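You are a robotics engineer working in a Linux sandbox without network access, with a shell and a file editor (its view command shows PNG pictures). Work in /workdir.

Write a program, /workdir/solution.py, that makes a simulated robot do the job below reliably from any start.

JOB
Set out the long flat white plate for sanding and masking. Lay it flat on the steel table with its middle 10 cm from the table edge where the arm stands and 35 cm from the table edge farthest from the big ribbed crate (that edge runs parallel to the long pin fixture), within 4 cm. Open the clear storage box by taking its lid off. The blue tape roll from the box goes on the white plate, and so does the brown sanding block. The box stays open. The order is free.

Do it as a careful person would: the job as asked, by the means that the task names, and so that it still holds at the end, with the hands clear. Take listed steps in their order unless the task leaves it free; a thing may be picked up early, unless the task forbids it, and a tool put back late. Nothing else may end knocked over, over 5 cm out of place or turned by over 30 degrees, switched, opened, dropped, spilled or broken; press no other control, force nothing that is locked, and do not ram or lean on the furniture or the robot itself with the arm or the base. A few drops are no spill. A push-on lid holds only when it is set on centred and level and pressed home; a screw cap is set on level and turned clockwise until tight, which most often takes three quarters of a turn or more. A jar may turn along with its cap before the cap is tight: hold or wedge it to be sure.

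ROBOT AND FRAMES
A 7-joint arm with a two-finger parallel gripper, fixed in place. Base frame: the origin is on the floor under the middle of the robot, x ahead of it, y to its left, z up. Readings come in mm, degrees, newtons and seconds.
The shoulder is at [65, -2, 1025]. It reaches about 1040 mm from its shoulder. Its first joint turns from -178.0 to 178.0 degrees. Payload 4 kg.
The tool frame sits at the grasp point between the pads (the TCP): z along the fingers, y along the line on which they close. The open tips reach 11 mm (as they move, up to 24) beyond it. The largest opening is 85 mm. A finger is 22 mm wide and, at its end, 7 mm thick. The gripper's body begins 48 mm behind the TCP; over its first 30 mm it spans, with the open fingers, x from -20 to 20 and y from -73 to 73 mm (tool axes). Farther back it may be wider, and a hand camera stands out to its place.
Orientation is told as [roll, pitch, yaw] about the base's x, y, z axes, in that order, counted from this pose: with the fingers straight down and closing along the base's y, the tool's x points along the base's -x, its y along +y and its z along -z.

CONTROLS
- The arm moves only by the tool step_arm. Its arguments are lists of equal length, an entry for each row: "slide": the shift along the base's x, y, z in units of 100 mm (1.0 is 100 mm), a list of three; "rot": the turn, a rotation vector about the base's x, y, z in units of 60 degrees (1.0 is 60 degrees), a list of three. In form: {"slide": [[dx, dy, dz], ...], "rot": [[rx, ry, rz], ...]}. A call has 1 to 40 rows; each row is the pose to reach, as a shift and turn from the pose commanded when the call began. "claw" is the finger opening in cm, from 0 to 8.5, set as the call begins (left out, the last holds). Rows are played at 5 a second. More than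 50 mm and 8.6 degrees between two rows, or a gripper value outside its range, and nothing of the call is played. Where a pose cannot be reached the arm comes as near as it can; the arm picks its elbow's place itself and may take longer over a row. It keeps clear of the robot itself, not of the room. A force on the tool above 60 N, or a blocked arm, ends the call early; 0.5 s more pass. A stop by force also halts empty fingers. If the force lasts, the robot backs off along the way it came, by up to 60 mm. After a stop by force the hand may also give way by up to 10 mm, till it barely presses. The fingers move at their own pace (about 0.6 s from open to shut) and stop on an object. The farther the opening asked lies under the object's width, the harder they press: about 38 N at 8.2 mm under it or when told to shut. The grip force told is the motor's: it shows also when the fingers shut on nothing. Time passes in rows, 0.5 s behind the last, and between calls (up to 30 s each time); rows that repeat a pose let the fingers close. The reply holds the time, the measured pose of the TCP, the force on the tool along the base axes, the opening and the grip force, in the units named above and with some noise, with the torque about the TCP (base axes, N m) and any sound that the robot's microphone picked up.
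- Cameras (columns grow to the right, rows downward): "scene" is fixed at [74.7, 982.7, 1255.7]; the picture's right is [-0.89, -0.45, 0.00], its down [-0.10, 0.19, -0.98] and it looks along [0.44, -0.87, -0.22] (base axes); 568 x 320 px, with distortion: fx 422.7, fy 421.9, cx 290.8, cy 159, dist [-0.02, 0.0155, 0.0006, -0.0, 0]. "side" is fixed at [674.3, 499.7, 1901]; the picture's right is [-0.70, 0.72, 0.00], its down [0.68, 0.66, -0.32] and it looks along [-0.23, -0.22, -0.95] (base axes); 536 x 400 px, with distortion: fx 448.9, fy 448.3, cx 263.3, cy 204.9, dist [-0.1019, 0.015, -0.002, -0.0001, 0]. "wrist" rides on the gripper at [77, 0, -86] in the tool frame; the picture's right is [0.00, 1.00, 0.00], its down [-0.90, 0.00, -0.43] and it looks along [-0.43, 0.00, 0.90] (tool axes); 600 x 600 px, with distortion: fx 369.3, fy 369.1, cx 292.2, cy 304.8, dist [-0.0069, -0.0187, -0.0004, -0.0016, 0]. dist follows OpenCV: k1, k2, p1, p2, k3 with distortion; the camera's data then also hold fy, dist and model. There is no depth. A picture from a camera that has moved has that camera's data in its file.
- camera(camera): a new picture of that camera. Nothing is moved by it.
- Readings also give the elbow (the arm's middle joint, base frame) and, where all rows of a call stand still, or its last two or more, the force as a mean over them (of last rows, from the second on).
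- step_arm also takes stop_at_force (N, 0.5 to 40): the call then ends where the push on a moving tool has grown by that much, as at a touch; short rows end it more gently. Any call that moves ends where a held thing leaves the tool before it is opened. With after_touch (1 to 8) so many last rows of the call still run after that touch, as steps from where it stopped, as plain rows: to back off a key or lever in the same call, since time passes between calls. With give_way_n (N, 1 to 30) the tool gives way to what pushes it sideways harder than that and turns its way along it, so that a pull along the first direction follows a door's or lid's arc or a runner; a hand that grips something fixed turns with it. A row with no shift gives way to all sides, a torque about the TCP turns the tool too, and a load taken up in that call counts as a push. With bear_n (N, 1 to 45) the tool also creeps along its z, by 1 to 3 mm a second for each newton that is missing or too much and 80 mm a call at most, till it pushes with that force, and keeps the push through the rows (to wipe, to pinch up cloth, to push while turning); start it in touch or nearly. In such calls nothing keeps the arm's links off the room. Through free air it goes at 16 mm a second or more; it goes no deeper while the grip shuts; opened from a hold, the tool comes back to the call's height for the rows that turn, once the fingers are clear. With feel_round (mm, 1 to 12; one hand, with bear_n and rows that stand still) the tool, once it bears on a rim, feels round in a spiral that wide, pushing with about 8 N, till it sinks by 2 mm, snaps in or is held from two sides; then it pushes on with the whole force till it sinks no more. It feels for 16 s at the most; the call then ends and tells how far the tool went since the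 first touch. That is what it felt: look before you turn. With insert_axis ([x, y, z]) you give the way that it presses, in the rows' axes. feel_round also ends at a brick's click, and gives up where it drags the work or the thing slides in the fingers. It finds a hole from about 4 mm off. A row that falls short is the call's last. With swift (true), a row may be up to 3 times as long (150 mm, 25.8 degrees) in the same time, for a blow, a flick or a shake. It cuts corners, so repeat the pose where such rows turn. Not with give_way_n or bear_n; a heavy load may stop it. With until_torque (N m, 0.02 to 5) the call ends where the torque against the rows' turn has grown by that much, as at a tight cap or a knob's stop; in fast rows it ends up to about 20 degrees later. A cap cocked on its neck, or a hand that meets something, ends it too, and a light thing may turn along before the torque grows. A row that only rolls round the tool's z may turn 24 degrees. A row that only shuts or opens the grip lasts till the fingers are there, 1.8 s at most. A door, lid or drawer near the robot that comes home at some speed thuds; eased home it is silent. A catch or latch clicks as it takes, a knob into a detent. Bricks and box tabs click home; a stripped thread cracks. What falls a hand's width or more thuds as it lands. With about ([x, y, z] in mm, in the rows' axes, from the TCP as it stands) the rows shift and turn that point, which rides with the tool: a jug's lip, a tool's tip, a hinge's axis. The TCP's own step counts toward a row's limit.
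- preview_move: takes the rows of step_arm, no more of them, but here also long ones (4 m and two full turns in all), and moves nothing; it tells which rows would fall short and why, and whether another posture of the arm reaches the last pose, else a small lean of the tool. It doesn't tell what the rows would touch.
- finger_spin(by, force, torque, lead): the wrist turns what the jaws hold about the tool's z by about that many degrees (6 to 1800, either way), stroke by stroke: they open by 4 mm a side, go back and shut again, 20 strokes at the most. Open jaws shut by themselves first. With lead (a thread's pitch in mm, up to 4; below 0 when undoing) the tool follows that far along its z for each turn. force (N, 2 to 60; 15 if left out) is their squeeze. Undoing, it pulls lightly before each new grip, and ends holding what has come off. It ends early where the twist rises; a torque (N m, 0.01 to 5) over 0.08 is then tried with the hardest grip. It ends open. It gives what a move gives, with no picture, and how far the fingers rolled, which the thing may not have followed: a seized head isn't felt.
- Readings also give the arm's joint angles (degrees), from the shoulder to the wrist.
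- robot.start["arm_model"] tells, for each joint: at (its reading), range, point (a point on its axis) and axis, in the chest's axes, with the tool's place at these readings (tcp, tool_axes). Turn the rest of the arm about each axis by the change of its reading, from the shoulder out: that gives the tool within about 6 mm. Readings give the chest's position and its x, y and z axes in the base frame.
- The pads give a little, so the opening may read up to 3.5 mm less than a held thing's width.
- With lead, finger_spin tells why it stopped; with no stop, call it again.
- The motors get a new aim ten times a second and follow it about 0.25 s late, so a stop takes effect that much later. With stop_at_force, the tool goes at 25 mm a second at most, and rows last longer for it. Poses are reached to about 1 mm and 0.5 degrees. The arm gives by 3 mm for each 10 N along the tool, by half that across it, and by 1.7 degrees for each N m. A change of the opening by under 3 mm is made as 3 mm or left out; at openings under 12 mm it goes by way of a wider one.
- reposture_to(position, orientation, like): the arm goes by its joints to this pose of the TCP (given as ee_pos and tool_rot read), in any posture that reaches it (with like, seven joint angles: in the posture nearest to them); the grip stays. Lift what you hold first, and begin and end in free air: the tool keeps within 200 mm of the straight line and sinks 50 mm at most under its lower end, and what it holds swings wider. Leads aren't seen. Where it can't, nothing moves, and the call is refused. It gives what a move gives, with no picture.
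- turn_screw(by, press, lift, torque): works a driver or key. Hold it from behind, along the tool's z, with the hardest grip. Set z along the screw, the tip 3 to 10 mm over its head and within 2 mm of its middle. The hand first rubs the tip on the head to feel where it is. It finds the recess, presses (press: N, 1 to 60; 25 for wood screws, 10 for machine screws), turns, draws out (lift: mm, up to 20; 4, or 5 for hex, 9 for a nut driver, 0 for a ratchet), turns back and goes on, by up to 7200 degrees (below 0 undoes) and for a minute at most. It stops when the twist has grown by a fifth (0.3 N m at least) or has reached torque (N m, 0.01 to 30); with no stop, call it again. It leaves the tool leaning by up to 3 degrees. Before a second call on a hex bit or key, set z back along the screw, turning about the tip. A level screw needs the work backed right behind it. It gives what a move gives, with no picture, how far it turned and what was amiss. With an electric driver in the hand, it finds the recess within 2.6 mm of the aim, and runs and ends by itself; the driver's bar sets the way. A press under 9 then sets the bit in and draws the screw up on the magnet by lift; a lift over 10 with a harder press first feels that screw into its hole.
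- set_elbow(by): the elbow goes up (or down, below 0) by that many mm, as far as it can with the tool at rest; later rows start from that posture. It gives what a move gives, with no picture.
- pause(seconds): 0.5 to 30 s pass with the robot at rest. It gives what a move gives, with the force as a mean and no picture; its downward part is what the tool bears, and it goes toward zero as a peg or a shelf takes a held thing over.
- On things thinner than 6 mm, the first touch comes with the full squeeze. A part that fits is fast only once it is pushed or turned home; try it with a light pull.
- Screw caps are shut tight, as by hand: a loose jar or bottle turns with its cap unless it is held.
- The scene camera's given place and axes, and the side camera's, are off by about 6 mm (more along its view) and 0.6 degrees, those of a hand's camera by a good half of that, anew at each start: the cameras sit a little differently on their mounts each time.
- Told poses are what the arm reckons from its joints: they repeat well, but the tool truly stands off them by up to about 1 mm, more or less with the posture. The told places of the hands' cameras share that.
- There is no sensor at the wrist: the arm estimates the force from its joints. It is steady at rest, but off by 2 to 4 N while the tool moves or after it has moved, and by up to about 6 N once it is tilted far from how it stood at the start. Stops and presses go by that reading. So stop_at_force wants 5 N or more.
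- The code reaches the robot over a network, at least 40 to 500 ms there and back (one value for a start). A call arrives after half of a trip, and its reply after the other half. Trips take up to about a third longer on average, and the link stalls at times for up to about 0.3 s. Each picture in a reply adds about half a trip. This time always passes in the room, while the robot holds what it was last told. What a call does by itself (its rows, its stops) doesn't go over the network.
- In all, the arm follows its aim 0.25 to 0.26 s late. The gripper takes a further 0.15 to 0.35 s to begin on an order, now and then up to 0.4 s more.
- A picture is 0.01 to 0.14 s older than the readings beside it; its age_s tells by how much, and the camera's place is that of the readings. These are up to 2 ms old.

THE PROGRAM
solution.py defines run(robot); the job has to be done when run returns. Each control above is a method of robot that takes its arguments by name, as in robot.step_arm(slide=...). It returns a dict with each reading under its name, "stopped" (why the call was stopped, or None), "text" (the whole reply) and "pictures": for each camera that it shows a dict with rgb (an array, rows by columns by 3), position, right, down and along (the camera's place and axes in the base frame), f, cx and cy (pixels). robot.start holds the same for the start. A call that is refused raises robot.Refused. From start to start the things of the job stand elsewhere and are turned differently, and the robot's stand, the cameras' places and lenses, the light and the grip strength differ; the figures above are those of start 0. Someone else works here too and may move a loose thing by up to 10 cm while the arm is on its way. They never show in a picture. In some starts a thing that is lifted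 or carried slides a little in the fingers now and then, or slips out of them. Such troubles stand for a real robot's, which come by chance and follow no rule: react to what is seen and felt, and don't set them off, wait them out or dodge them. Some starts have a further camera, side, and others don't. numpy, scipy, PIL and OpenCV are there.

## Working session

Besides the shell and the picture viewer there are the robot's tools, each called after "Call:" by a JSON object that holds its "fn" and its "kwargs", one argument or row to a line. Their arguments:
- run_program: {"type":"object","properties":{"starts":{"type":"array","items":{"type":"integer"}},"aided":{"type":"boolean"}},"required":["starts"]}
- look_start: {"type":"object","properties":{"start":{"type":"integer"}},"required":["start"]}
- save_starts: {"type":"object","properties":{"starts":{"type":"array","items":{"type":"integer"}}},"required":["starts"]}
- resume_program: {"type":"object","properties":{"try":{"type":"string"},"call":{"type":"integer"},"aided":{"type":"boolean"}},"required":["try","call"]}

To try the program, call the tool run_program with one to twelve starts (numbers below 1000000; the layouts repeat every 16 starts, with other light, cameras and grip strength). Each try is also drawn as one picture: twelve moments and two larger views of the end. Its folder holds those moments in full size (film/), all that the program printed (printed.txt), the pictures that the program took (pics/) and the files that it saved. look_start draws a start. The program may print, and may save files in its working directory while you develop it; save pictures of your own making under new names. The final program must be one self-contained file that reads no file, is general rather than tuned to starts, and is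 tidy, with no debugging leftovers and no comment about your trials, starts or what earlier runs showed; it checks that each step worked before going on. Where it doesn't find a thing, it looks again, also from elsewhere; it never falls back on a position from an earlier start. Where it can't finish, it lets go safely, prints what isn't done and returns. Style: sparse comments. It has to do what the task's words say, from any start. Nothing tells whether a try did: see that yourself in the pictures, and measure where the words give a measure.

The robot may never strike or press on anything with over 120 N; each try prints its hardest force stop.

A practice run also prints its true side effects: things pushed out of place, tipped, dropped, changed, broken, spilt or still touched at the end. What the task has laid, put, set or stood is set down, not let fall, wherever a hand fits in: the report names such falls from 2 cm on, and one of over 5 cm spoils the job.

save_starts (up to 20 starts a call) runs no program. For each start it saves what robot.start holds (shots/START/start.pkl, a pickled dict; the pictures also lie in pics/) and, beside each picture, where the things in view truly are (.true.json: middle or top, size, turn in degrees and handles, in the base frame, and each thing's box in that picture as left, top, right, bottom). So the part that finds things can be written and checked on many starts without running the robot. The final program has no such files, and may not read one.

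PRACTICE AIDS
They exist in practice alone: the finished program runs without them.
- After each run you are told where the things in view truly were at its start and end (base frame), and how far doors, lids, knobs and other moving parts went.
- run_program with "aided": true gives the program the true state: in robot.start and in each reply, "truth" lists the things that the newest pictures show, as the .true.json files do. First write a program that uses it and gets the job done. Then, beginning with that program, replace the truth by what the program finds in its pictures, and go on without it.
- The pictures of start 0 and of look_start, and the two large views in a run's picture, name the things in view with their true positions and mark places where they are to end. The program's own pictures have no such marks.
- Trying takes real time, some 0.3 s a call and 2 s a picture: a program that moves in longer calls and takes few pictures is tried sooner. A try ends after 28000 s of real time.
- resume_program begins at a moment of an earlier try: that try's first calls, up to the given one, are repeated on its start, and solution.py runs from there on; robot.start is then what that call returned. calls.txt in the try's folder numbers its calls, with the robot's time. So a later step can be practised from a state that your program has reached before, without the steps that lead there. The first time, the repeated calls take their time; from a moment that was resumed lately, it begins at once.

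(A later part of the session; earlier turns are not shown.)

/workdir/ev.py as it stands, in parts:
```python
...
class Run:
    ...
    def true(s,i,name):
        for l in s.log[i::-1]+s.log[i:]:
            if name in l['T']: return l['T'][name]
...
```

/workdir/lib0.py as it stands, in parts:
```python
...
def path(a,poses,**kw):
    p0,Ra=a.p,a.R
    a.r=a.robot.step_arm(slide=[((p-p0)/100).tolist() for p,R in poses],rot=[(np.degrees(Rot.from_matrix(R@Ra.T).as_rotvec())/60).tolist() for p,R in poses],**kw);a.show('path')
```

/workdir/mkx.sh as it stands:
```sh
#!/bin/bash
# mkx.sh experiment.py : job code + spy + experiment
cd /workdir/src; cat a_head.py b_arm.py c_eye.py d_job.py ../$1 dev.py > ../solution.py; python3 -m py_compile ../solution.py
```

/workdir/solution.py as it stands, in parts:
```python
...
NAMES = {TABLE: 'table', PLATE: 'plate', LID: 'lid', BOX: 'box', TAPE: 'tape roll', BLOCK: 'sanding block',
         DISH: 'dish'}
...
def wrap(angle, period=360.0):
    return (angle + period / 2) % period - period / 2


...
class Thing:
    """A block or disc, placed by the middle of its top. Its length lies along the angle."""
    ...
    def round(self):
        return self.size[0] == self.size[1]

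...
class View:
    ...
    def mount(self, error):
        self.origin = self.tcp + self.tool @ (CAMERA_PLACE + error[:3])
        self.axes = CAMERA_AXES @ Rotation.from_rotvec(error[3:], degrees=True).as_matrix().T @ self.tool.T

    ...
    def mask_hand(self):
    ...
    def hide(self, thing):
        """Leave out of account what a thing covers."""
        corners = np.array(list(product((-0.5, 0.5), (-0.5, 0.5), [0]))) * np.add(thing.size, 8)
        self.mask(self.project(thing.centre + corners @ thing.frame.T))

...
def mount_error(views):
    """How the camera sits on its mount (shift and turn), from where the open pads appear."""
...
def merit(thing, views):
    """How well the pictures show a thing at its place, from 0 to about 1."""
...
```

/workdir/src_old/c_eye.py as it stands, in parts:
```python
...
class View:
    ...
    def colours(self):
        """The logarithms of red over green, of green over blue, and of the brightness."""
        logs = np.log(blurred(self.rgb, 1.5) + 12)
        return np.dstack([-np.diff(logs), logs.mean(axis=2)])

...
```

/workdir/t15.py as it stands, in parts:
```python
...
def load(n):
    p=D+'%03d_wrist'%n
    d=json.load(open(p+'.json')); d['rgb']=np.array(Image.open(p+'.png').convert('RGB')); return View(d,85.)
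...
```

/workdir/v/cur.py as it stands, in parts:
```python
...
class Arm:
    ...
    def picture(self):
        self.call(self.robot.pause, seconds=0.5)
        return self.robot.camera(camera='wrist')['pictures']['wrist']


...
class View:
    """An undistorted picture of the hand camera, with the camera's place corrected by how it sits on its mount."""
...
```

```bash
cd /workdir && python3 - <<'E'
import json
d=json.load(open('shots/520007/pics/000_side.true.json'))
for t in (d if isinstance(d,list) else d['things']): print({k:t[k] for k in t if k in('name','centre','top','yaw','size')})
E
python3 - <<'E'
from PIL import Image
import numpy as np
D='/workdir/runs/064_start520007/pics/'
W=Image.new('RGB',(1800,1200))
for i,n in enumerate([11,15,19,27,30,8]):
    a=np.array(Image.open(D+'%03d_wrist.png'%n).convert('RGB')).astype(float)
    if i==0:
        print(a[300:306,100:110,0]); print(a[300:306,100:110,2]); print(np.bincount(a.astype(int)[...,1].ravel())[235:])
    W.paste(Image.fromarray(np.clip((a-225)*8.5,0,255).astype(np.uint8)),(i%3*600,i//3*600))
W.save('/workdir/v/o2.png')
E
```

```text
{'name': 'flat white plate', 'centre': [567.0, 180.0, 1038.0], 'size': [460.0, 76.0, 6.0], 'yaw': 180.0}
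{'name': 'bare table strip', 'top': [370.0, 345.0, 900.0], 'size': [256.0, 1200.0], 'yaw': 180.0}
{'name': 'clear storage box', 'centre': [589.0, 185.0, 963.0], 'size': [207.0, 353.0, 126.0], 'yaw': -174.0}
{'name': 'tape roll', 'centre': [598.0, 293.0, 990.0], 'size': [76.0, 72.0, 24.0], 'yaw': 180.0}
{'name': 'sanding block', 'centre': [307.0, 200.0, 933.0], 'size': [110.0, 62.0, 30.0], 'yaw': 180.0}
{'name': 'storage box lid', 'centre': [589.0, 185.0, 1026.0], 'size': [224.0, 378.0, 17.0], 'yaw': -174.0}
{'name': 'steel parts dish', 'centre': [307.0, 200.0, 921.0], 'size': [150.0, 146.0, 42.0], 'yaw': 180.0}
{'name': 'label roll', 'centre': [623.0, 104.0, 960.0], 'size': [113.0, 113.0, 56.0], 'yaw': -174.0}
{'name': 'sealed pack of bushes', 'centre': [589.0, 185.0, 947.0], 'size': [165.0, 105.0, 86.0], 'yaw': -174.0}
{'name': 'sealed pack of bushes', 'centre': [578.0, 292.0, 941.0], 'size': [165.0, 99.0, 74.0], 'yaw': -174.0}
[[217. 217. 216. 216. 214. 213. 214. 216. 217. 216.]
 [216. 216. 217. 216. 215. 215. 215. 215. 217. 216.]
 [216. 217. 219. 219. 218. 217. 216. 216. 217. 216.]
 [216. 220. 221. 220. 218. 219. 218. 217. 218. 215.]
 [221. 222. 221. 221. 221. 221. 220. 220. 219. 218.]
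 [222. 222. 222. 222. 221. 221. 224. 224. 222. 222.]]
[[220. 220. 218. 219. 218. 216. 217. 218. 219. 219.]
 [218. 218. 219. 219. 218. 218. 217. 217. 220. 219.]
 [219. 219. 220. 221. 220. 219. 218. 218. 219. 219.]
 [219. 223. 224. 223. 222. 222. 221. 220. 220. 219.]
 [224. 225. 225. 225. 224. 223. 224. 223. 222. 221.]
 [226. 226. 226. 227. 225. 224. 228. 229. 226. 225.]]
[  1043   1111   1175   1159   1152   1055   1091   1135   1120   1088
   1086   1094   1118   1173   1170   1135   1319   2964  12676  36359
 104758]
```

View /workdir/v/o2.png

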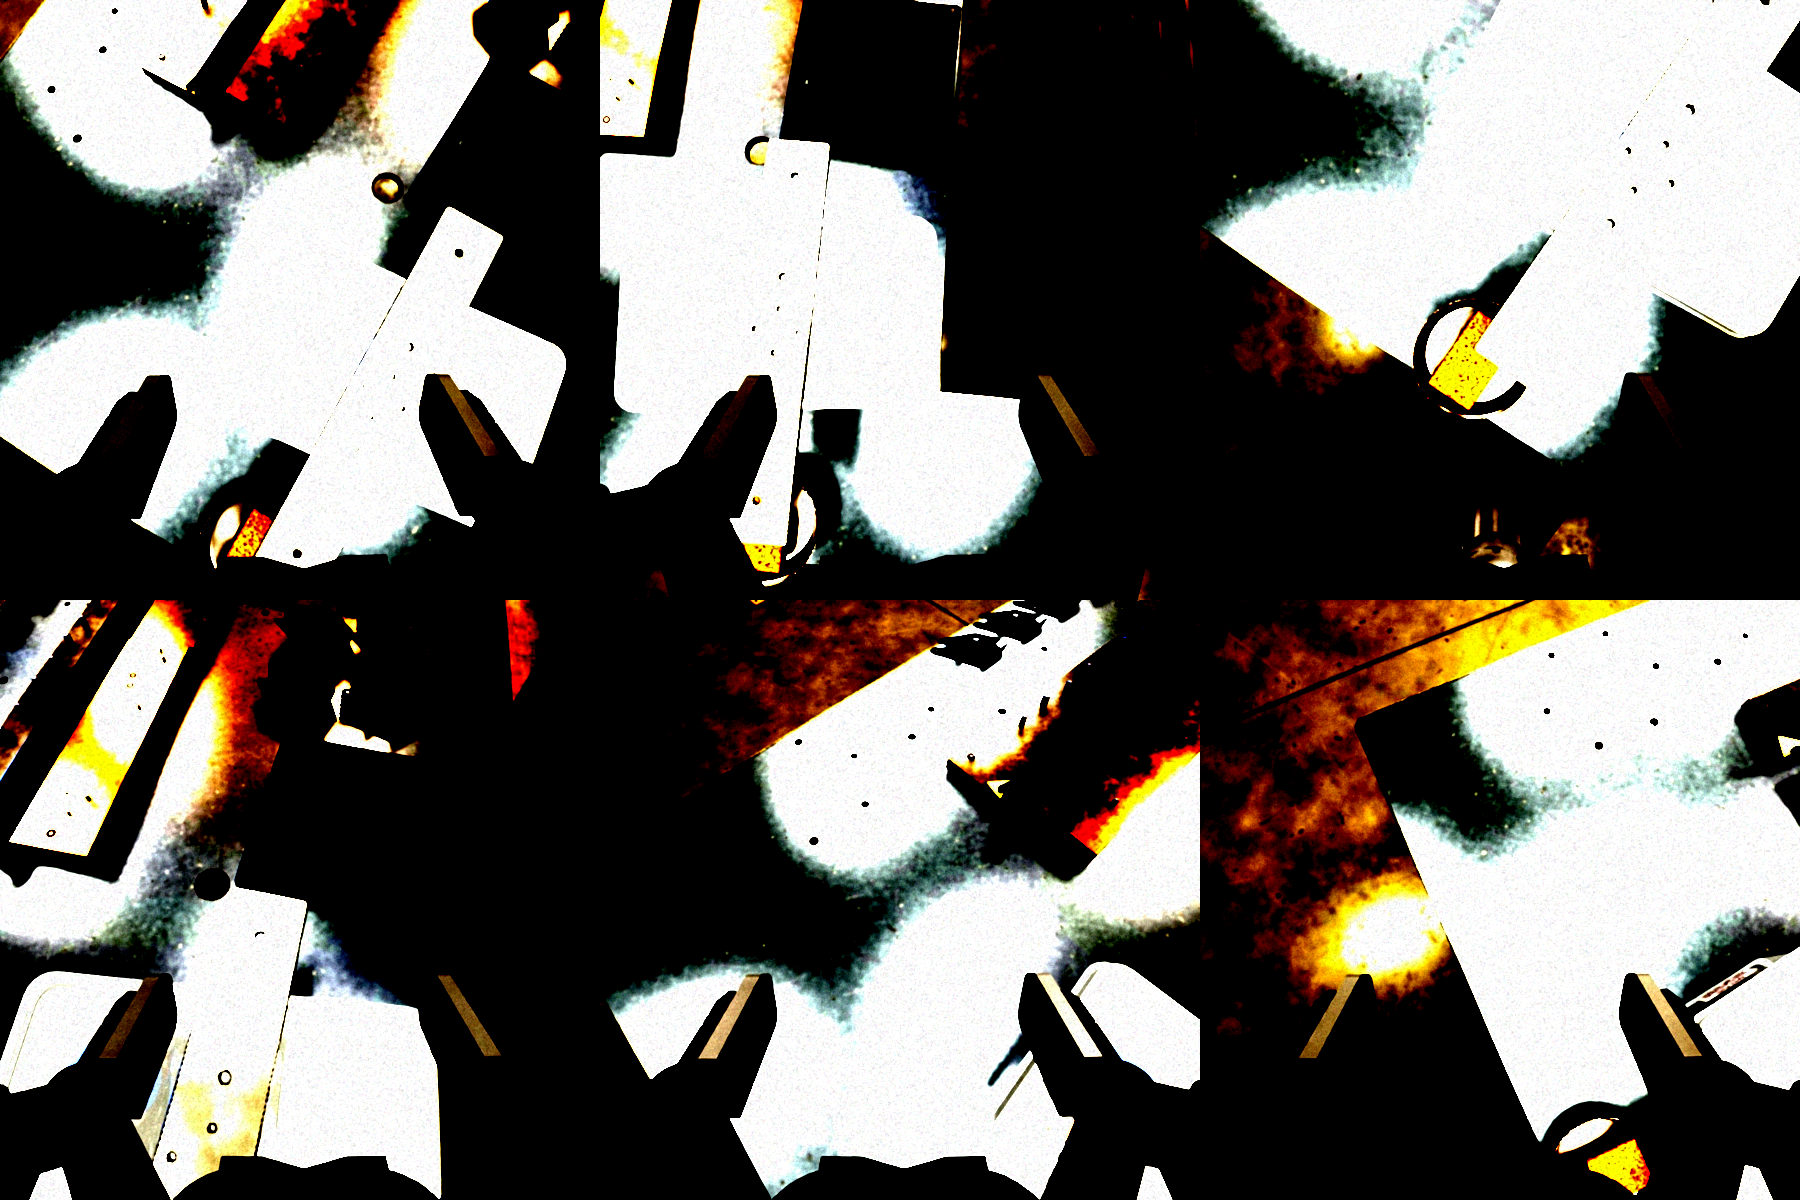

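```bash
cd /workdir && head -c 1500 runs/063_start520000/calls.txt; echo; ls runs/063_start520000/pics | grep wrist.png | tr '\n' ' '; ls runs/063_start520000; cat runs/063_start520000/printed.txt; ls -d runs/*/log.json | tail -30 | tr '\n' ' '
```

```text
1 1.3 s step_arm
2 2.6 s step_arm
3 10.3 s reposture_to
4 12.7 s step_arm
5 13.8 s pause
6 13.9 s camera
7 17.5 s step_arm
8 18.6 s pause
9 18.8 s camera
10 21.4 s step_arm
11 22.6 s pause
12 22.7 s camera
13 25.7 s step_arm
14 26.8 s pause
15 27.0 s camera
16 59.4 s step_arm
17 60.6 s pause
18 60.7 s camera
19 63.9 s step_arm
20 64.7 s step_arm
21 65.9 s pause
22 66.0 s camera
23 68.5 s step_arm
24 70.8 s step_arm
25 71.6 s step_arm
26 72.8 s pause
27 72.9 s camera
28 75.1 s step_arm
29 76.2 s step_arm
30 77.1 s step_arm
31 82.0 s step_arm
32 84.3 s step_arm
33 85.8 s step_arm
34 87.0 s step_arm
35 88.9 s step_arm
36 90.9 s step_arm
37 92.0 s pause
38 92.2 s camera
39 96.0 s step_arm
40 97.2 s pause
41 97.3 s camera
42 101.8 s reposture_to
43 103.0 s pause
44 103.1 s camera
45 105.4 s step_arm
46 107.6 s step_arm
47 110.9 s step_arm
48 112.5 s step_arm
49 113.5 s step_arm
50 115.2 s step_arm
51 121.8 s step_arm
52 124.5 s step_arm
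53 127.7 s step_arm
54 129.9 s step_arm
55 132.2 s step_arm
56 133.8 s step_arm
57 138.6 s step_arm
58 140.4 s step_arm
59 143.1 s step_arm
60 144.4 s step_arm
61 146.5 s step_arm
62 148.3 s step_arm
63 153.4 s reposture_to
64 156.0 s step_arm
65 157.2 s pause
66 157.3 s camera
67 160.8 s step_arm
68 161.9 s pause
69 162.1 s camera
70 169.1 s step_arm
71 171.9 s step_arm
72 173.1 s pause
73 173.2 s camera
74 178.7 s step_arm
75 180.9 s step_arm
76 182.1 s pause
77 182.2 s camera
78 185.0 s step_arm
79 186.8 s step_arm
80 188.7 s step_arm
81 191.8 s
000_wrist.png 007_wrist.png 011_wrist.png 015_wrist.png 018_wrist.png 022_wrist.png 027_wrist.png 033_wrist.png 047_wrist.png 051_wrist.png 056_wrist.png 084_wrist.png 087_wrist.png 092_wrist.png 097_wrist.png 110_wrist.png 113_wrist.png 118_wrist.png 123_wrist.png 135_wrist.png 138_wrist.png 142_wrist.png 145_wrist.png 148_wrist.png calls.txt
film
film.png
pics
printed.txt
solution.py
Done.
runs/045_start323/log.json runs/045_start325/log.json runs/045_start326/log.json runs/045_start327/log.json runs/045_start328/log.json runs/045_start333/log.json runs/047_start769097/log.json runs/048_start769097/log.json runs/049_start769097/log.json runs/050_start769097/log.json runs/050_start870202/log.json runs/051_start327/log.json runs/051_start329/log.json runs/052_start327/log.json runs/052_start329/log.json runs/053_start327/log.json runs/053_start329/log.json runs/054_start320/log.json runs/054_start324/log.json runs/054_start329/log.json runs/054_start330/log.json runs/055_start4/log.json runs/055_start8/log.json runs/056_start10/log.json runs/056_start11/log.json runs/056_start14/log.json runs/056_start4/log.json runs/056_start5/log.json runs/056_start8/log.json runs/058_start410002/log.json 
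```

```bash
cd /workdir && cat > rec.py <<'E'


import pickle as _pk
_REC = dict(pics=[], finds=[])
_tup = lambda t: t and (list(map(float, t.xy)), float(t.top), float(t.angle), t.size, float(t.slope), float(t.bank))
_vinit, _vhide, _rfind, _rrun = View.__init__, View.hide, find, run
def _init(self, picture, opening):
    _vinit(self, picture, opening); self.index = len(_REC['pics']); self.hidden = []
    _REC['pics'].append(({k: (np.asarray(v, np.uint8) if k == 'rgb' else v) for k, v in picture.items()}, opening))
def _hide(self, thing):
    _vhide(self, thing); self.hidden.append(_tup(thing))
View.__init__, View.hide = _init, _hide
def find(size, views, near=None, searches=2):
    import sys
    n = _tup(near); f = _rfind(size, views, near, searches)
    _REC['finds'].append(dict(size=size, views=[(v.index, list(v.hidden)) for v in views], near=n, searches=searches, found=_tup(f), where=sys._getframe(2).f_code.co_name))
    return f
def run(robot):
    _rrun(robot); _pk.dump(_REC, open('rec.pkl', 'wb'))
E
./mkx.sh rec.py
```

```text
(no output)
```

Call:
{"fn": "run_program", "kwargs": {
  "starts": [530000,530001,530002,530003,530004,530005,530006,530007,530008,530009]
}}

```text
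start 530000: the program ran to its end; ended at 303 s after 122 calls; force stops 0; side effects: none; picture: runs/067_start530000/film.png
truly, at the start (base frame, mm): flat white plate middle [620.0, 206.0, 1038.0], turned 180.0 degrees; bare table strip top [370.0, 245.0, 900.0], turned 180.0 degrees; clear storage box middle [642.0, 211.0, 963.0], turned -174.0 degrees; tape roll middle [651.0, 319.0, 990.0], turned 180.0 degrees; sanding block middle [360.0, 226.0, 933.0], turned 180.0 degrees; steel parts dish middle [360.0, 226.0, 921.0], turned 180.0 degrees
truly, at the end (base frame, mm): flat white plate middle [341.0, 501.0, 903.0], turned -115.0 degrees; bare table strip top [370.0, 245.0, 900.0], turned 180.0 degrees; clear storage box middle [643.0, 211.0, 963.0], turned -174.0 degrees; tape roll middle [365.0, 554.0, 918.0], turned -175.0 degrees; sanding block middle [309.0, 434.0, 921.0], turned -115.0 degrees; steel parts dish middle [360.0, 226.0, 921.0], turned 180.0 degrees; sealed pack of bushes middle [631.0, 318.0, 941.0], turned -174.0 degrees; sealed pack of bushes middle [643.0, 211.0, 947.0], turned -174.0 degrees
Done.

start 530001: the program ran to its end; ended at 366 s after 190 calls; force stops 0; side effects: none; picture: runs/067_start530001/film.png
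truly, at the start (base frame, mm): flat white plate middle [620.0, 232.0, 1038.0], turned 180.0 degrees; bare table strip top [370.0, 295.0, 900.0], turned 180.0 degrees; clear storage box middle [642.0, 237.0, 963.0], turned -174.0 degrees; tape roll middle [651.0, 345.0, 990.0], turned 180.0 degrees; sanding block middle [360.0, 252.0, 933.0], turned 180.0 degrees; steel parts dish middle [360.0, 252.0, 921.0], turned 180.0 degrees; storage box lid middle [642.0, 237.0, 1026.0], turned -174.0 degrees; label roll middle [676.0, 156.0, 960.0], turned -174.0 degrees; sealed pack of bushes middle [642.0, 237.0, 947.0], turned -174.0 degrees
truly, at the end (base frame, mm): flat white plate middle [341.0, 547.0, 903.0], turned -60.0 degrees; bare table strip top [370.0, 295.0, 900.0], turned 180.0 degrees; clear storage box middle [643.0, 237.0, 963.0], turned -174.0 degrees; tape roll middle [313.0, 596.0, 918.0], turned -170.0 degrees; sanding block middle [379.0, 482.0, 921.0], turned -60.0 degrees; steel parts dish middle [360.0, 252.0, 921.0], turned 180.0 degrees; sealed pack of bushes middle [631.0, 344.0, 941.0], turned -174.0 degrees; storage box lid middle [564.0, 644.0, 908.0], turned -170.0 degrees; sealed pack of bushes middle [643.0, 237.0, 947.0], turned -174.0 degrees
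Interrupted: stopped in row 8: the held thing left the tool; the commanded pose is now the measured one
Interrupted: stopped in row 6: the held thing left the tool; the commanded pose is now the measured one
Interrupted: stopped in row 22: the held thing left the tool; the commanded pose is now the measured one
Done.

start 530002: the program ran to its end; ended at 275 s after 143 calls; force stops 0; side effects: none; picture: runs/067_start530002/film.png
truly, at the start (base frame, mm): flat white plate middle [620.0, 282.0, 1038.0], turned 180.0 degrees; clear storage box middle [642.0, 287.0, 963.0], turned -174.0 degrees; tape roll middle [651.0, 395.0, 990.0], turned 180.0 degrees; sanding block middle [360.0, 302.0, 933.0], turned 180.0 degrees; steel parts dish middle [360.0, 302.0, 921.0], turned 180.0 degrees; storage box lid middle [642.0, 287.0, 1026.0], turned -174.0 degrees
truly, at the end (base frame, mm): flat white plate middle [343.0, 548.0, 903.0], turned -55.0 degrees; bare table strip top [370.0, 295.0, 900.0], turned 180.0 degrees; clear storage box middle [643.0, 287.0, 963.0], turned -174.0 degrees; tape roll middle [310.0, 595.0, 918.0], turned -173.0 degrees; sanding block middle [386.0, 486.0, 921.0], turned -55.0 degrees; steel parts dish middle [359.0, 301.0, 921.0], turned -180.0 degrees; sealed pack of bushes middle [631.0, 394.0, 941.0], turned -174.0 degrees; sealed pack of bushes middle [643.0, 287.0, 947.0], turned -174.0 degrees; storage box lid middle [539.0, 701.0, 908.0], turned -160.0 degrees; label roll middle [676.0, 206.0, 961.0], turned -174.0 degrees
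Interrupted: stopped in row 8: the held thing left the tool; the commanded pose is now the measured one
Done.

start 530003: the program ran to its end; ended at 290 s after 122 calls; force stops 0; side effects: none; picture: runs/067_start530003/film.png
truly, at the start (base frame, mm): flat white plate middle [664.0, 180.0, 1038.0], turned 180.0 degrees; bare table strip top [370.0, 345.0, 900.0], turned 180.0 degrees; clear storage box middle [686.0, 185.0, 963.0], turned -174.0 degrees; tape roll middle [695.0, 293.0, 990.0], turned 180.0 degrees; sanding block middle [404.0, 200.0, 933.0], turned 180.0 degrees; steel parts dish middle [404.0, 200.0, 921.0], turned 180.0 degrees
truly, at the end (base frame, mm): flat white plate middle [340.0, 596.0, 903.0], turned -90.0 degrees; bare table strip top [370.0, 345.0, 900.0], turned 180.0 degrees; clear storage box middle [686.0, 185.0, 963.0], turned -174.0 degrees; tape roll middle [339.0, 652.0, 918.0], turned -168.0 degrees; sanding block middle [338.0, 520.0, 921.0], turned -90.0 degrees; steel parts dish middle [404.0, 200.0, 921.0], turned 180.0 degrees; storage box lid middle [618.0, 615.0, 908.0], turned -170.0 degrees; sealed pack of bushes middle [675.0, 292.0, 941.0], turned -174.0 degrees
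Done.

start 530004: the program ran to its end; ended at 265 s after 122 calls; force stops 0; side effects: none; picture: runs/067_start530004/film.png
truly, at the start (base frame, mm): flat white plate middle [620.0, 55.0, 1038.0], turned 180.0 degrees; bare table strip top [370.0, 295.0, 900.0], turned 180.0 degrees; clear storage box middle [642.0, 60.0, 963.0], turned -174.0 degrees; tape roll middle [651.0, 168.0, 990.0], turned 180.0 degrees; sanding block middle [360.0, 75.0, 933.0], turned 180.0 degrees; steel parts dish middle [360.0, 75.0, 921.0], turned 180.0 degrees; storage box lid middle [642.0, 60.0, 1026.0], turned -174.0 degrees; sealed pack of bushes middle [642.0, 60.0, 947.0], turned -174.0 degrees; label roll middle [676.0, -21.0, 960.0], turned -174.0 degrees; sealed pack of bushes middle [631.0, 167.0, 941.0], turned -174.0 degrees
truly, at the end (base frame, mm): flat white plate middle [343.0, 550.0, 903.0], turned -90.0 degrees; bare table strip top [370.0, 295.0, 900.0], turned 180.0 degrees; clear storage box middle [643.0, 60.0, 963.0], turned -174.0 degrees; tape roll middle [344.0, 608.0, 918.0], turned -171.0 degrees; sanding block middle [345.0, 475.0, 921.0], turned -90.0 degrees; storage box lid middle [659.0, 498.0, 908.0], turned 179.0 degrees; steel parts dish middle [360.0, 76.0, 921.0], turned 180.0 degrees; sealed pack of bushes middle [631.0, 167.0, 941.0], turned -174.0 degrees
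Done.

start 530005: the program ran to its end; ended at 445 s after 240 calls; force stops 0; side effects: none; picture: runs/067_start530005/film.png
truly, at the start (base frame, mm): flat white plate middle [638.0, 130.0, 1038.0], turned 180.0 degrees; bare table strip top [420.0, 295.0, 900.0], turned 180.0 degrees; clear storage box middle [660.0, 135.0, 963.0], turned -174.0 degrees; tape roll middle [669.0, 243.0, 990.0], turned 180.0 degrees; sanding block middle [378.0, 150.0, 933.0], turned 180.0 degrees; steel parts dish middle [378.0, 150.0, 921.0], turned 180.0 degrees
truly, at the end (base frame, mm): flat white plate middle [395.0, 551.0, 903.0], turned -90.0 degrees; bare table strip top [420.0, 295.0, 900.0], turned 180.0 degrees; clear storage box middle [661.0, 135.0, 963.0], turned -174.0 degrees; tape roll middle [396.0, 607.0, 918.0], turned -176.0 degrees; sanding block middle [397.0, 472.0, 921.0], turned -90.0 degrees; steel parts dish middle [377.0, 149.0, 921.0], turned 179.0 degrees; storage box lid middle [651.0, 573.0, 908.0], turned -170.0 degrees; sealed pack of bushes middle [649.0, 242.0, 941.0], turned -174.0 degrees; sealed pack of bushes middle [661.0, 135.0, 947.0], turned -174.0 degrees
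Interrupted: stopped in row 9: the held thing left the tool; the commanded pose is now the measured one
Interrupted: stopped in row 7: the held thing left the tool; the commanded pose is now the measured one
Interrupted: stopped in row 8: the held thing left the tool; the commanded pose is now the measured one
Interrupted: stopped in row 12: the held thing left the tool; the commanded pose is now the measured one
Interrupted: the sanding block did not come to rest in its place
Done.

start 530006: the program ran to its end; ended at 353 s after 174 calls; force stops 0; side effects: none; picture: runs/067_start530006/film.png
truly, at the start (base frame, mm): flat white plate middle [620.0, 120.0, 1038.0], turned 180.0 degrees; bare table strip top [370.0, 245.0, 900.0], turned 180.0 degrees; clear storage box middle [642.0, 125.0, 963.0], turned -174.0 degrees; tape roll middle [651.0, 233.0, 990.0], turned 180.0 degrees; sanding block middle [360.0, 140.0, 933.0], turned 180.0 degrees; steel parts dish middle [360.0, 140.0, 921.0], turned 180.0 degrees; storage box lid middle [642.0, 125.0, 1026.0], turned -174.0 degrees; sealed pack of bushes middle [631.0, 232.0, 941.0], turned -174.0 degrees
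truly, at the end (base frame, mm): flat white plate middle [345.0, 501.0, 903.0], turned -90.0 degrees; bare table strip top [370.0, 245.0, 900.0], turned 180.0 degrees; clear storage box middle [643.0, 124.0, 963.0], turned -174.0 degrees; tape roll middle [347.0, 561.0, 918.0], turned 171.0 degrees; sanding block middle [346.0, 427.0, 921.0], turned -90.0 degrees; steel parts dish middle [360.0, 140.0, 921.0], turned 180.0 degrees; sealed pack of bushes middle [631.0, 231.0, 941.0], turned -174.0 degrees; storage box lid middle [608.0, 562.0, 908.0], turned -180.0 degrees; sealed pack of bushes middle [643.0, 125.0, 947.0], turned -174.0 degrees
Interrupted: stopped in row 22: the held thing left the tool; the commanded pose is now the measured one
Interrupted: stopped in row 6: the held thing left the tool; the commanded pose is now the measured one
Done.

start 530007: the program ran to its end; ended at 305 s after 122 calls; force stops 0; side effects: none; picture: runs/067_start530007/film.png
truly, at the start (base frame, mm): flat white plate middle [567.0, 180.0, 1038.0], turned 180.0 degrees; bare table strip top [370.0, 345.0, 900.0], turned 180.0 degrees; clear storage box middle [589.0, 185.0, 963.0], turned -174.0 degrees; tape roll middle [598.0, 293.0, 990.0], turned 180.0 degrees; sanding block middle [307.0, 200.0, 933.0], turned 180.0 degrees; storage box lid middle [589.0, 185.0, 1026.0], turned -174.0 degrees; steel parts dish middle [307.0, 200.0, 921.0], turned 180.0 degrees; sealed pack of bushes middle [578.0, 292.0, 941.0], turned -174.0 degrees; sealed pack of bushes middle [589.0, 185.0, 947.0], turned -174.0 degrees; label roll middle [623.0, 104.0, 960.0], turned -174.0 degrees
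truly, at the end (base frame, mm): flat white plate middle [346.0, 600.0, 903.0], turned -91.0 degrees; bare table strip top [370.0, 345.0, 900.0], turned 180.0 degrees; clear storage box middle [589.0, 185.0, 963.0], turned -174.0 degrees; tape roll middle [348.0, 658.0, 918.0], turned -171.0 degrees; sanding block middle [348.0, 525.0, 921.0], turned -91.0 degrees; steel parts dish middle [307.0, 200.0, 921.0], turned 180.0 degrees; sealed pack of bushes middle [578.0, 292.0, 941.0], turned -174.0 degrees; storage box lid middle [621.0, 634.0, 908.0], turned -170.0 degrees; sealed pack of bushes middle [590.0, 185.0, 947.0], turned -174.0 degrees
Done.

start 530008: the program ran to its end; ended at 285 s after 143 calls; force stops 0; side effects: none; picture: runs/067_start530008/film.png
truly, at the start (base frame, mm): flat white plate middle [670.0, 61.0, 1038.0], turned 180.0 degrees; bare table strip top [420.0, 295.0, 900.0], turned 180.0 degrees; clear storage box middle [692.0, 66.0, 963.0], turned -174.0 degrees; tape roll middle [701.0, 174.0, 990.0], turned 180.0 degrees; sanding block middle [410.0, 81.0, 933.0], turned 180.0 degrees; steel parts dish middle [410.0, 81.0, 921.0], turned 180.0 degrees; storage box lid middle [692.0, 66.0, 1026.0], turned -174.0 degrees; label roll middle [726.0, -15.0, 960.0], turned -174.0 degrees; sealed pack of bushes middle [692.0, 66.0, 947.0], turned -174.0 degrees
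truly, at the end (base frame, mm): flat white plate middle [392.0, 548.0, 903.0], turned -90.0 degrees; bare table strip top [420.0, 295.0, 900.0], turned 180.0 degrees; clear storage box middle [693.0, 66.0, 963.0], turned -174.0 degrees; tape roll middle [393.0, 604.0, 918.0], turned 179.0 degrees; sanding block middle [393.0, 472.0, 921.0], turned -90.0 degrees; steel parts dish middle [410.0, 81.0, 921.0], turned 180.0 degrees; storage box lid middle [708.0, 511.0, 908.0], turned -180.0 degrees; sealed pack of bushes middle [681.0, 173.0, 941.0], turned -174.0 degrees
Interrupted: stopped in row 9: the held thing left the tool; the commanded pose is now the measured one
Done.

start 530009: the program ran to its end; ended at 248 s after 122 calls; force stops 0; side effects: none; picture: runs/067_start530009/film.png
truly, at the start (base frame, mm): flat white plate middle [620.0, 255.0, 1038.0], turned 180.0 degrees; bare table strip top [370.0, 345.0, 900.0], turned 180.0 degrees; clear storage box middle [642.0, 260.0, 963.0], turned -174.0 degrees; tape roll middle [651.0, 368.0, 990.0], turned 180.0 degrees; sanding block middle [360.0, 275.0, 933.0], turned 180.0 degrees; steel parts dish middle [360.0, 275.0, 921.0], turned 180.0 degrees
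truly, at the end (base frame, mm): flat white plate middle [343.0, 602.0, 903.0], turned -90.0 degrees; bare table strip top [370.0, 345.0, 900.0], turned 180.0 degrees; clear storage box middle [643.0, 260.0, 963.0], turned -174.0 degrees; tape roll middle [343.0, 660.0, 918.0], turned -170.0 degrees; sanding block middle [345.0, 527.0, 921.0], turned -90.0 degrees; steel parts dish middle [360.0, 275.0, 921.0], turned 180.0 degrees; sealed pack of bushes middle [631.0, 367.0, 941.0], turned -174.0 degrees; storage box lid middle [589.0, 694.0, 908.0], turned -160.0 degrees; sealed pack of bushes middle [643.0, 260.0, 947.0], turned -174.0 degrees
Done.
```

```bash
cd /workdir && cp final_v4.py solution.py && cp -r src src_old7 && cat > ob.py <<'E'
"""ob.py FILE level [sizes] [starts]: rerun recorded finds on brightened pictures"""
import sys,glob,pickle,time,collections,os
os.environ['OMP_NUM_THREADS']=os.environ['OPENBLAS_NUM_THREADS']='1'
import numpy as np
from multiprocessing import Pool
exec(open(sys.argv[1]).read())
cv2.setNumThreads(1)
LEVEL=float(sys.argv[2]); WHICH=sys.argv[3].split(',') if len(sys.argv)>3 and sys.argv[3]!='all' else None
mk=lambda t: t and Thing(np.array(t[0]),*t[1:])
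def load(path,level):
    R=pickle.load(open(path,'rb'))
    med=np.median([p['rgb'][:400].mean(axis=2) for p,_ in R['pics'][:4]])
    g=level/med if level else 1
    rng=np.random.default_rng(0); pics=[]
    for p,o in R['pics']:
        a=p['rgb'].astype(np.float32)
        if level: a=np.clip(np.minimum(a*g,255)+rng.normal(0,1.2,a.shape[:2])[...,None],0,255).round()
        pics.append((dict(p,rgb=a),o))
    vs=[View(*p) for p in pics[:4]]
    e=mount_error(vs); neutral=np.median([v.colours[:300,:,:2] for v in vs],axis=(0,1,2))
    def views(f):
        out=[]
        for i,h in f['views']:
            v=View(*pics[i]); v.mount(e); v.mask_hand(); v.neutral=neutral
            for t in h: v.hide(mk(t))
            out.append(v)
        return out
    return R['finds'],views,g,np.mean([(p['rgb'].min(axis=2)>=250).mean() for p,_ in pics[:4]])
def one(path):
    finds,views,g,sat=load(path,LEVEL); out=[]
    for k,f in enumerate(finds):
        name=NAMES[f['size']].split()[0]
        if WHICH and name not in WHICH or not f['found']: continue
        V=views(f); t0=time.time(); r=find(f['size'],V,mk(f['near']),f['searches']); t=mk(f['found']); dt=time.time()-t0
        if r is None: res='none'
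        else:
            d=np.linalg.norm(r.centre-t.centre); da=0 if t.round else abs(wrap(r.angle-t.angle,180))
            res='ok' if d<7 and da<3 and abs(r.tilt-t.tilt)<6 else 'near' if d<20 and da<6 else 'WRONG'
        out.append((path[14:20],k,name,f['where'],'hi' if t.top>960 else 'lo',res,round(merit(t,V),2),r and round(merit(r,V),2),r and (r.centre-t.centre).round(),r and round(r.tilt),dt))
    return out,(path[14:20],round(g,2),round(sat,2))
if __name__=='__main__':
    paths=sorted(glob.glob('runs/*/rec.pkl'))
    if len(sys.argv)>4: paths=[p for p in paths if any(s in p for s in sys.argv[4].split(','))]
    with Pool(2) as P: res=P.map(one,paths,1)
    print([r[1] for r in res])
    T=collections.defaultdict(collections.Counter); M=collections.defaultdict(list)
    for o,_ in res:
        for r in o: T[r[2:5]][r[5]]+=1; M[r[2:5]].append((r[6],r[-1]))
    for k in sorted(T): print(*k,dict(T[k]),'true merit',np.percentile([m[0] for m in M[k]],[0,50]).round(2),'t %.1f'%np.mean([m[1] for m in M[k]]))
    if os.environ.get('V'):
        for o,_ in res:
            for r in o:
                if r[5]!='ok': print(*r[:-1])
E
time python3 ob.py final_v4.py 250
```

```text
Still running in the background as job /tmp/bash_jobs.1000/b47ffb4e66d4 (pid 12739).
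```

```bash
cat /tmp/bash_jobs.1000/b47ffb4e66d4/stdout /tmp/bash_jobs.1000/b47ffb4e66d4/stderr
```

```text
[('530000', np.float64(1.78), np.float64(0.38)), ('530001', np.float64(1.71), np.float64(0.39)), ('530002', np.float64(1.67), np.float64(0.39)), ('530003', np.float64(1.69), np.float64(0.39)), ('530004', np.float64(1.64), np.float64(0.38)), ('530005', np.float64(1.65), np.float64(0.36)), ('530006', np.float64(1.94), np.float64(0.39)), ('530007', np.float64(1.75), np.float64(0.4)), ('530008', np.float64(1.7), np.float64(0.37)), ('530009', np.float64(1.79), np.float64(0.37))]
dish survey lo {'ok': 10} true merit [0.82 0.86] t 1.6
lid seek hi {'WRONG': 9, 'none': 3} true merit [0.14 0.23] t 18.4
lid seek lo {'WRONG': 10, 'none': 10} true merit [0.05 0.12] t 18.9
lid survey hi {'WRONG': 3, 'none': 7} true merit [0.11 0.16] t 6.2
plate close_in hi {'ok': 12, 'WRONG': 2} true merit [0.55 0.71] t 2.7
plate close_in lo {'ok': 5} true merit [0.88 0.93] t 0.4
plate seek hi {'none': 7, 'WRONG': 4, 'ok': 3} true merit [0.28 0.4 ] t 11.2
plate seek lo {'ok': 18, 'WRONG': 7, 'none': 3} true merit [0.32 0.56] t 7.2
plate survey hi {'none': 5, 'WRONG': 4, 'ok': 1} true merit [0.38 0.48] t 6.1
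plate transfer hi {'ok': 14} true merit [0.62 0.66] t 0.3
plate transfer lo {'ok': 5} true merit [0.73 0.81] t 0.4
sanding close_in lo {'none': 12} true merit [0.04 0.1 ] t 5.0
sanding seek lo {'none': 32} true merit [0. 0.] t 0.4
sanding survey lo {'none': 10} true merit [0. 0.] t 4.4
sanding transfer lo {'none': 5, 'ok': 7} true merit [0.36 0.57] t 0.3
table survey lo {'ok': 4, 'WRONG': 6} true merit [0.64 0.84] t 4.9
tape close_in hi {'none': 10} true merit [0.   0.11] t 3.6
tape seek hi {'none': 10} true merit [0. 0.] t 0.0
tape seek lo {'none': 20} true merit [0. 0.] t 0.3
tape transfer hi {'ok': 1, 'none': 9} true merit [0.21 0.38] t 0.3

real	11m46.364s
user	22m37.758s
sys	0m25.721s
```

```bash
cd /workdir && cat > o3.py <<'E'
import pickle,sys,numpy as np
from PIL import Image
R=pickle.load(open(sys.argv[1],'rb')); level=float(sys.argv[2])
g=level/np.median([p['rgb'][:400].mean(axis=2) for p,_ in R['pics'][:4]])
n=len(R['pics']); W=Image.new('RGB',(1800,300*((n+5)//6)))
for i,(p,_) in enumerate(R['pics']):
    W.paste(Image.fromarray(np.clip(p['rgb']*g,0,255).astype(np.uint8)).resize((300,300)),(i%6*300,i//6*300))
W.save('v/o3.png')
E
python3 o3.py runs/067_start530007/rec.pkl 250; (V=1 python3 ob.py final_v4.py 205 all 530000,530003,530004,530007 > ob205.txt 2>&1 &) 
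```

```text
(no output)
```

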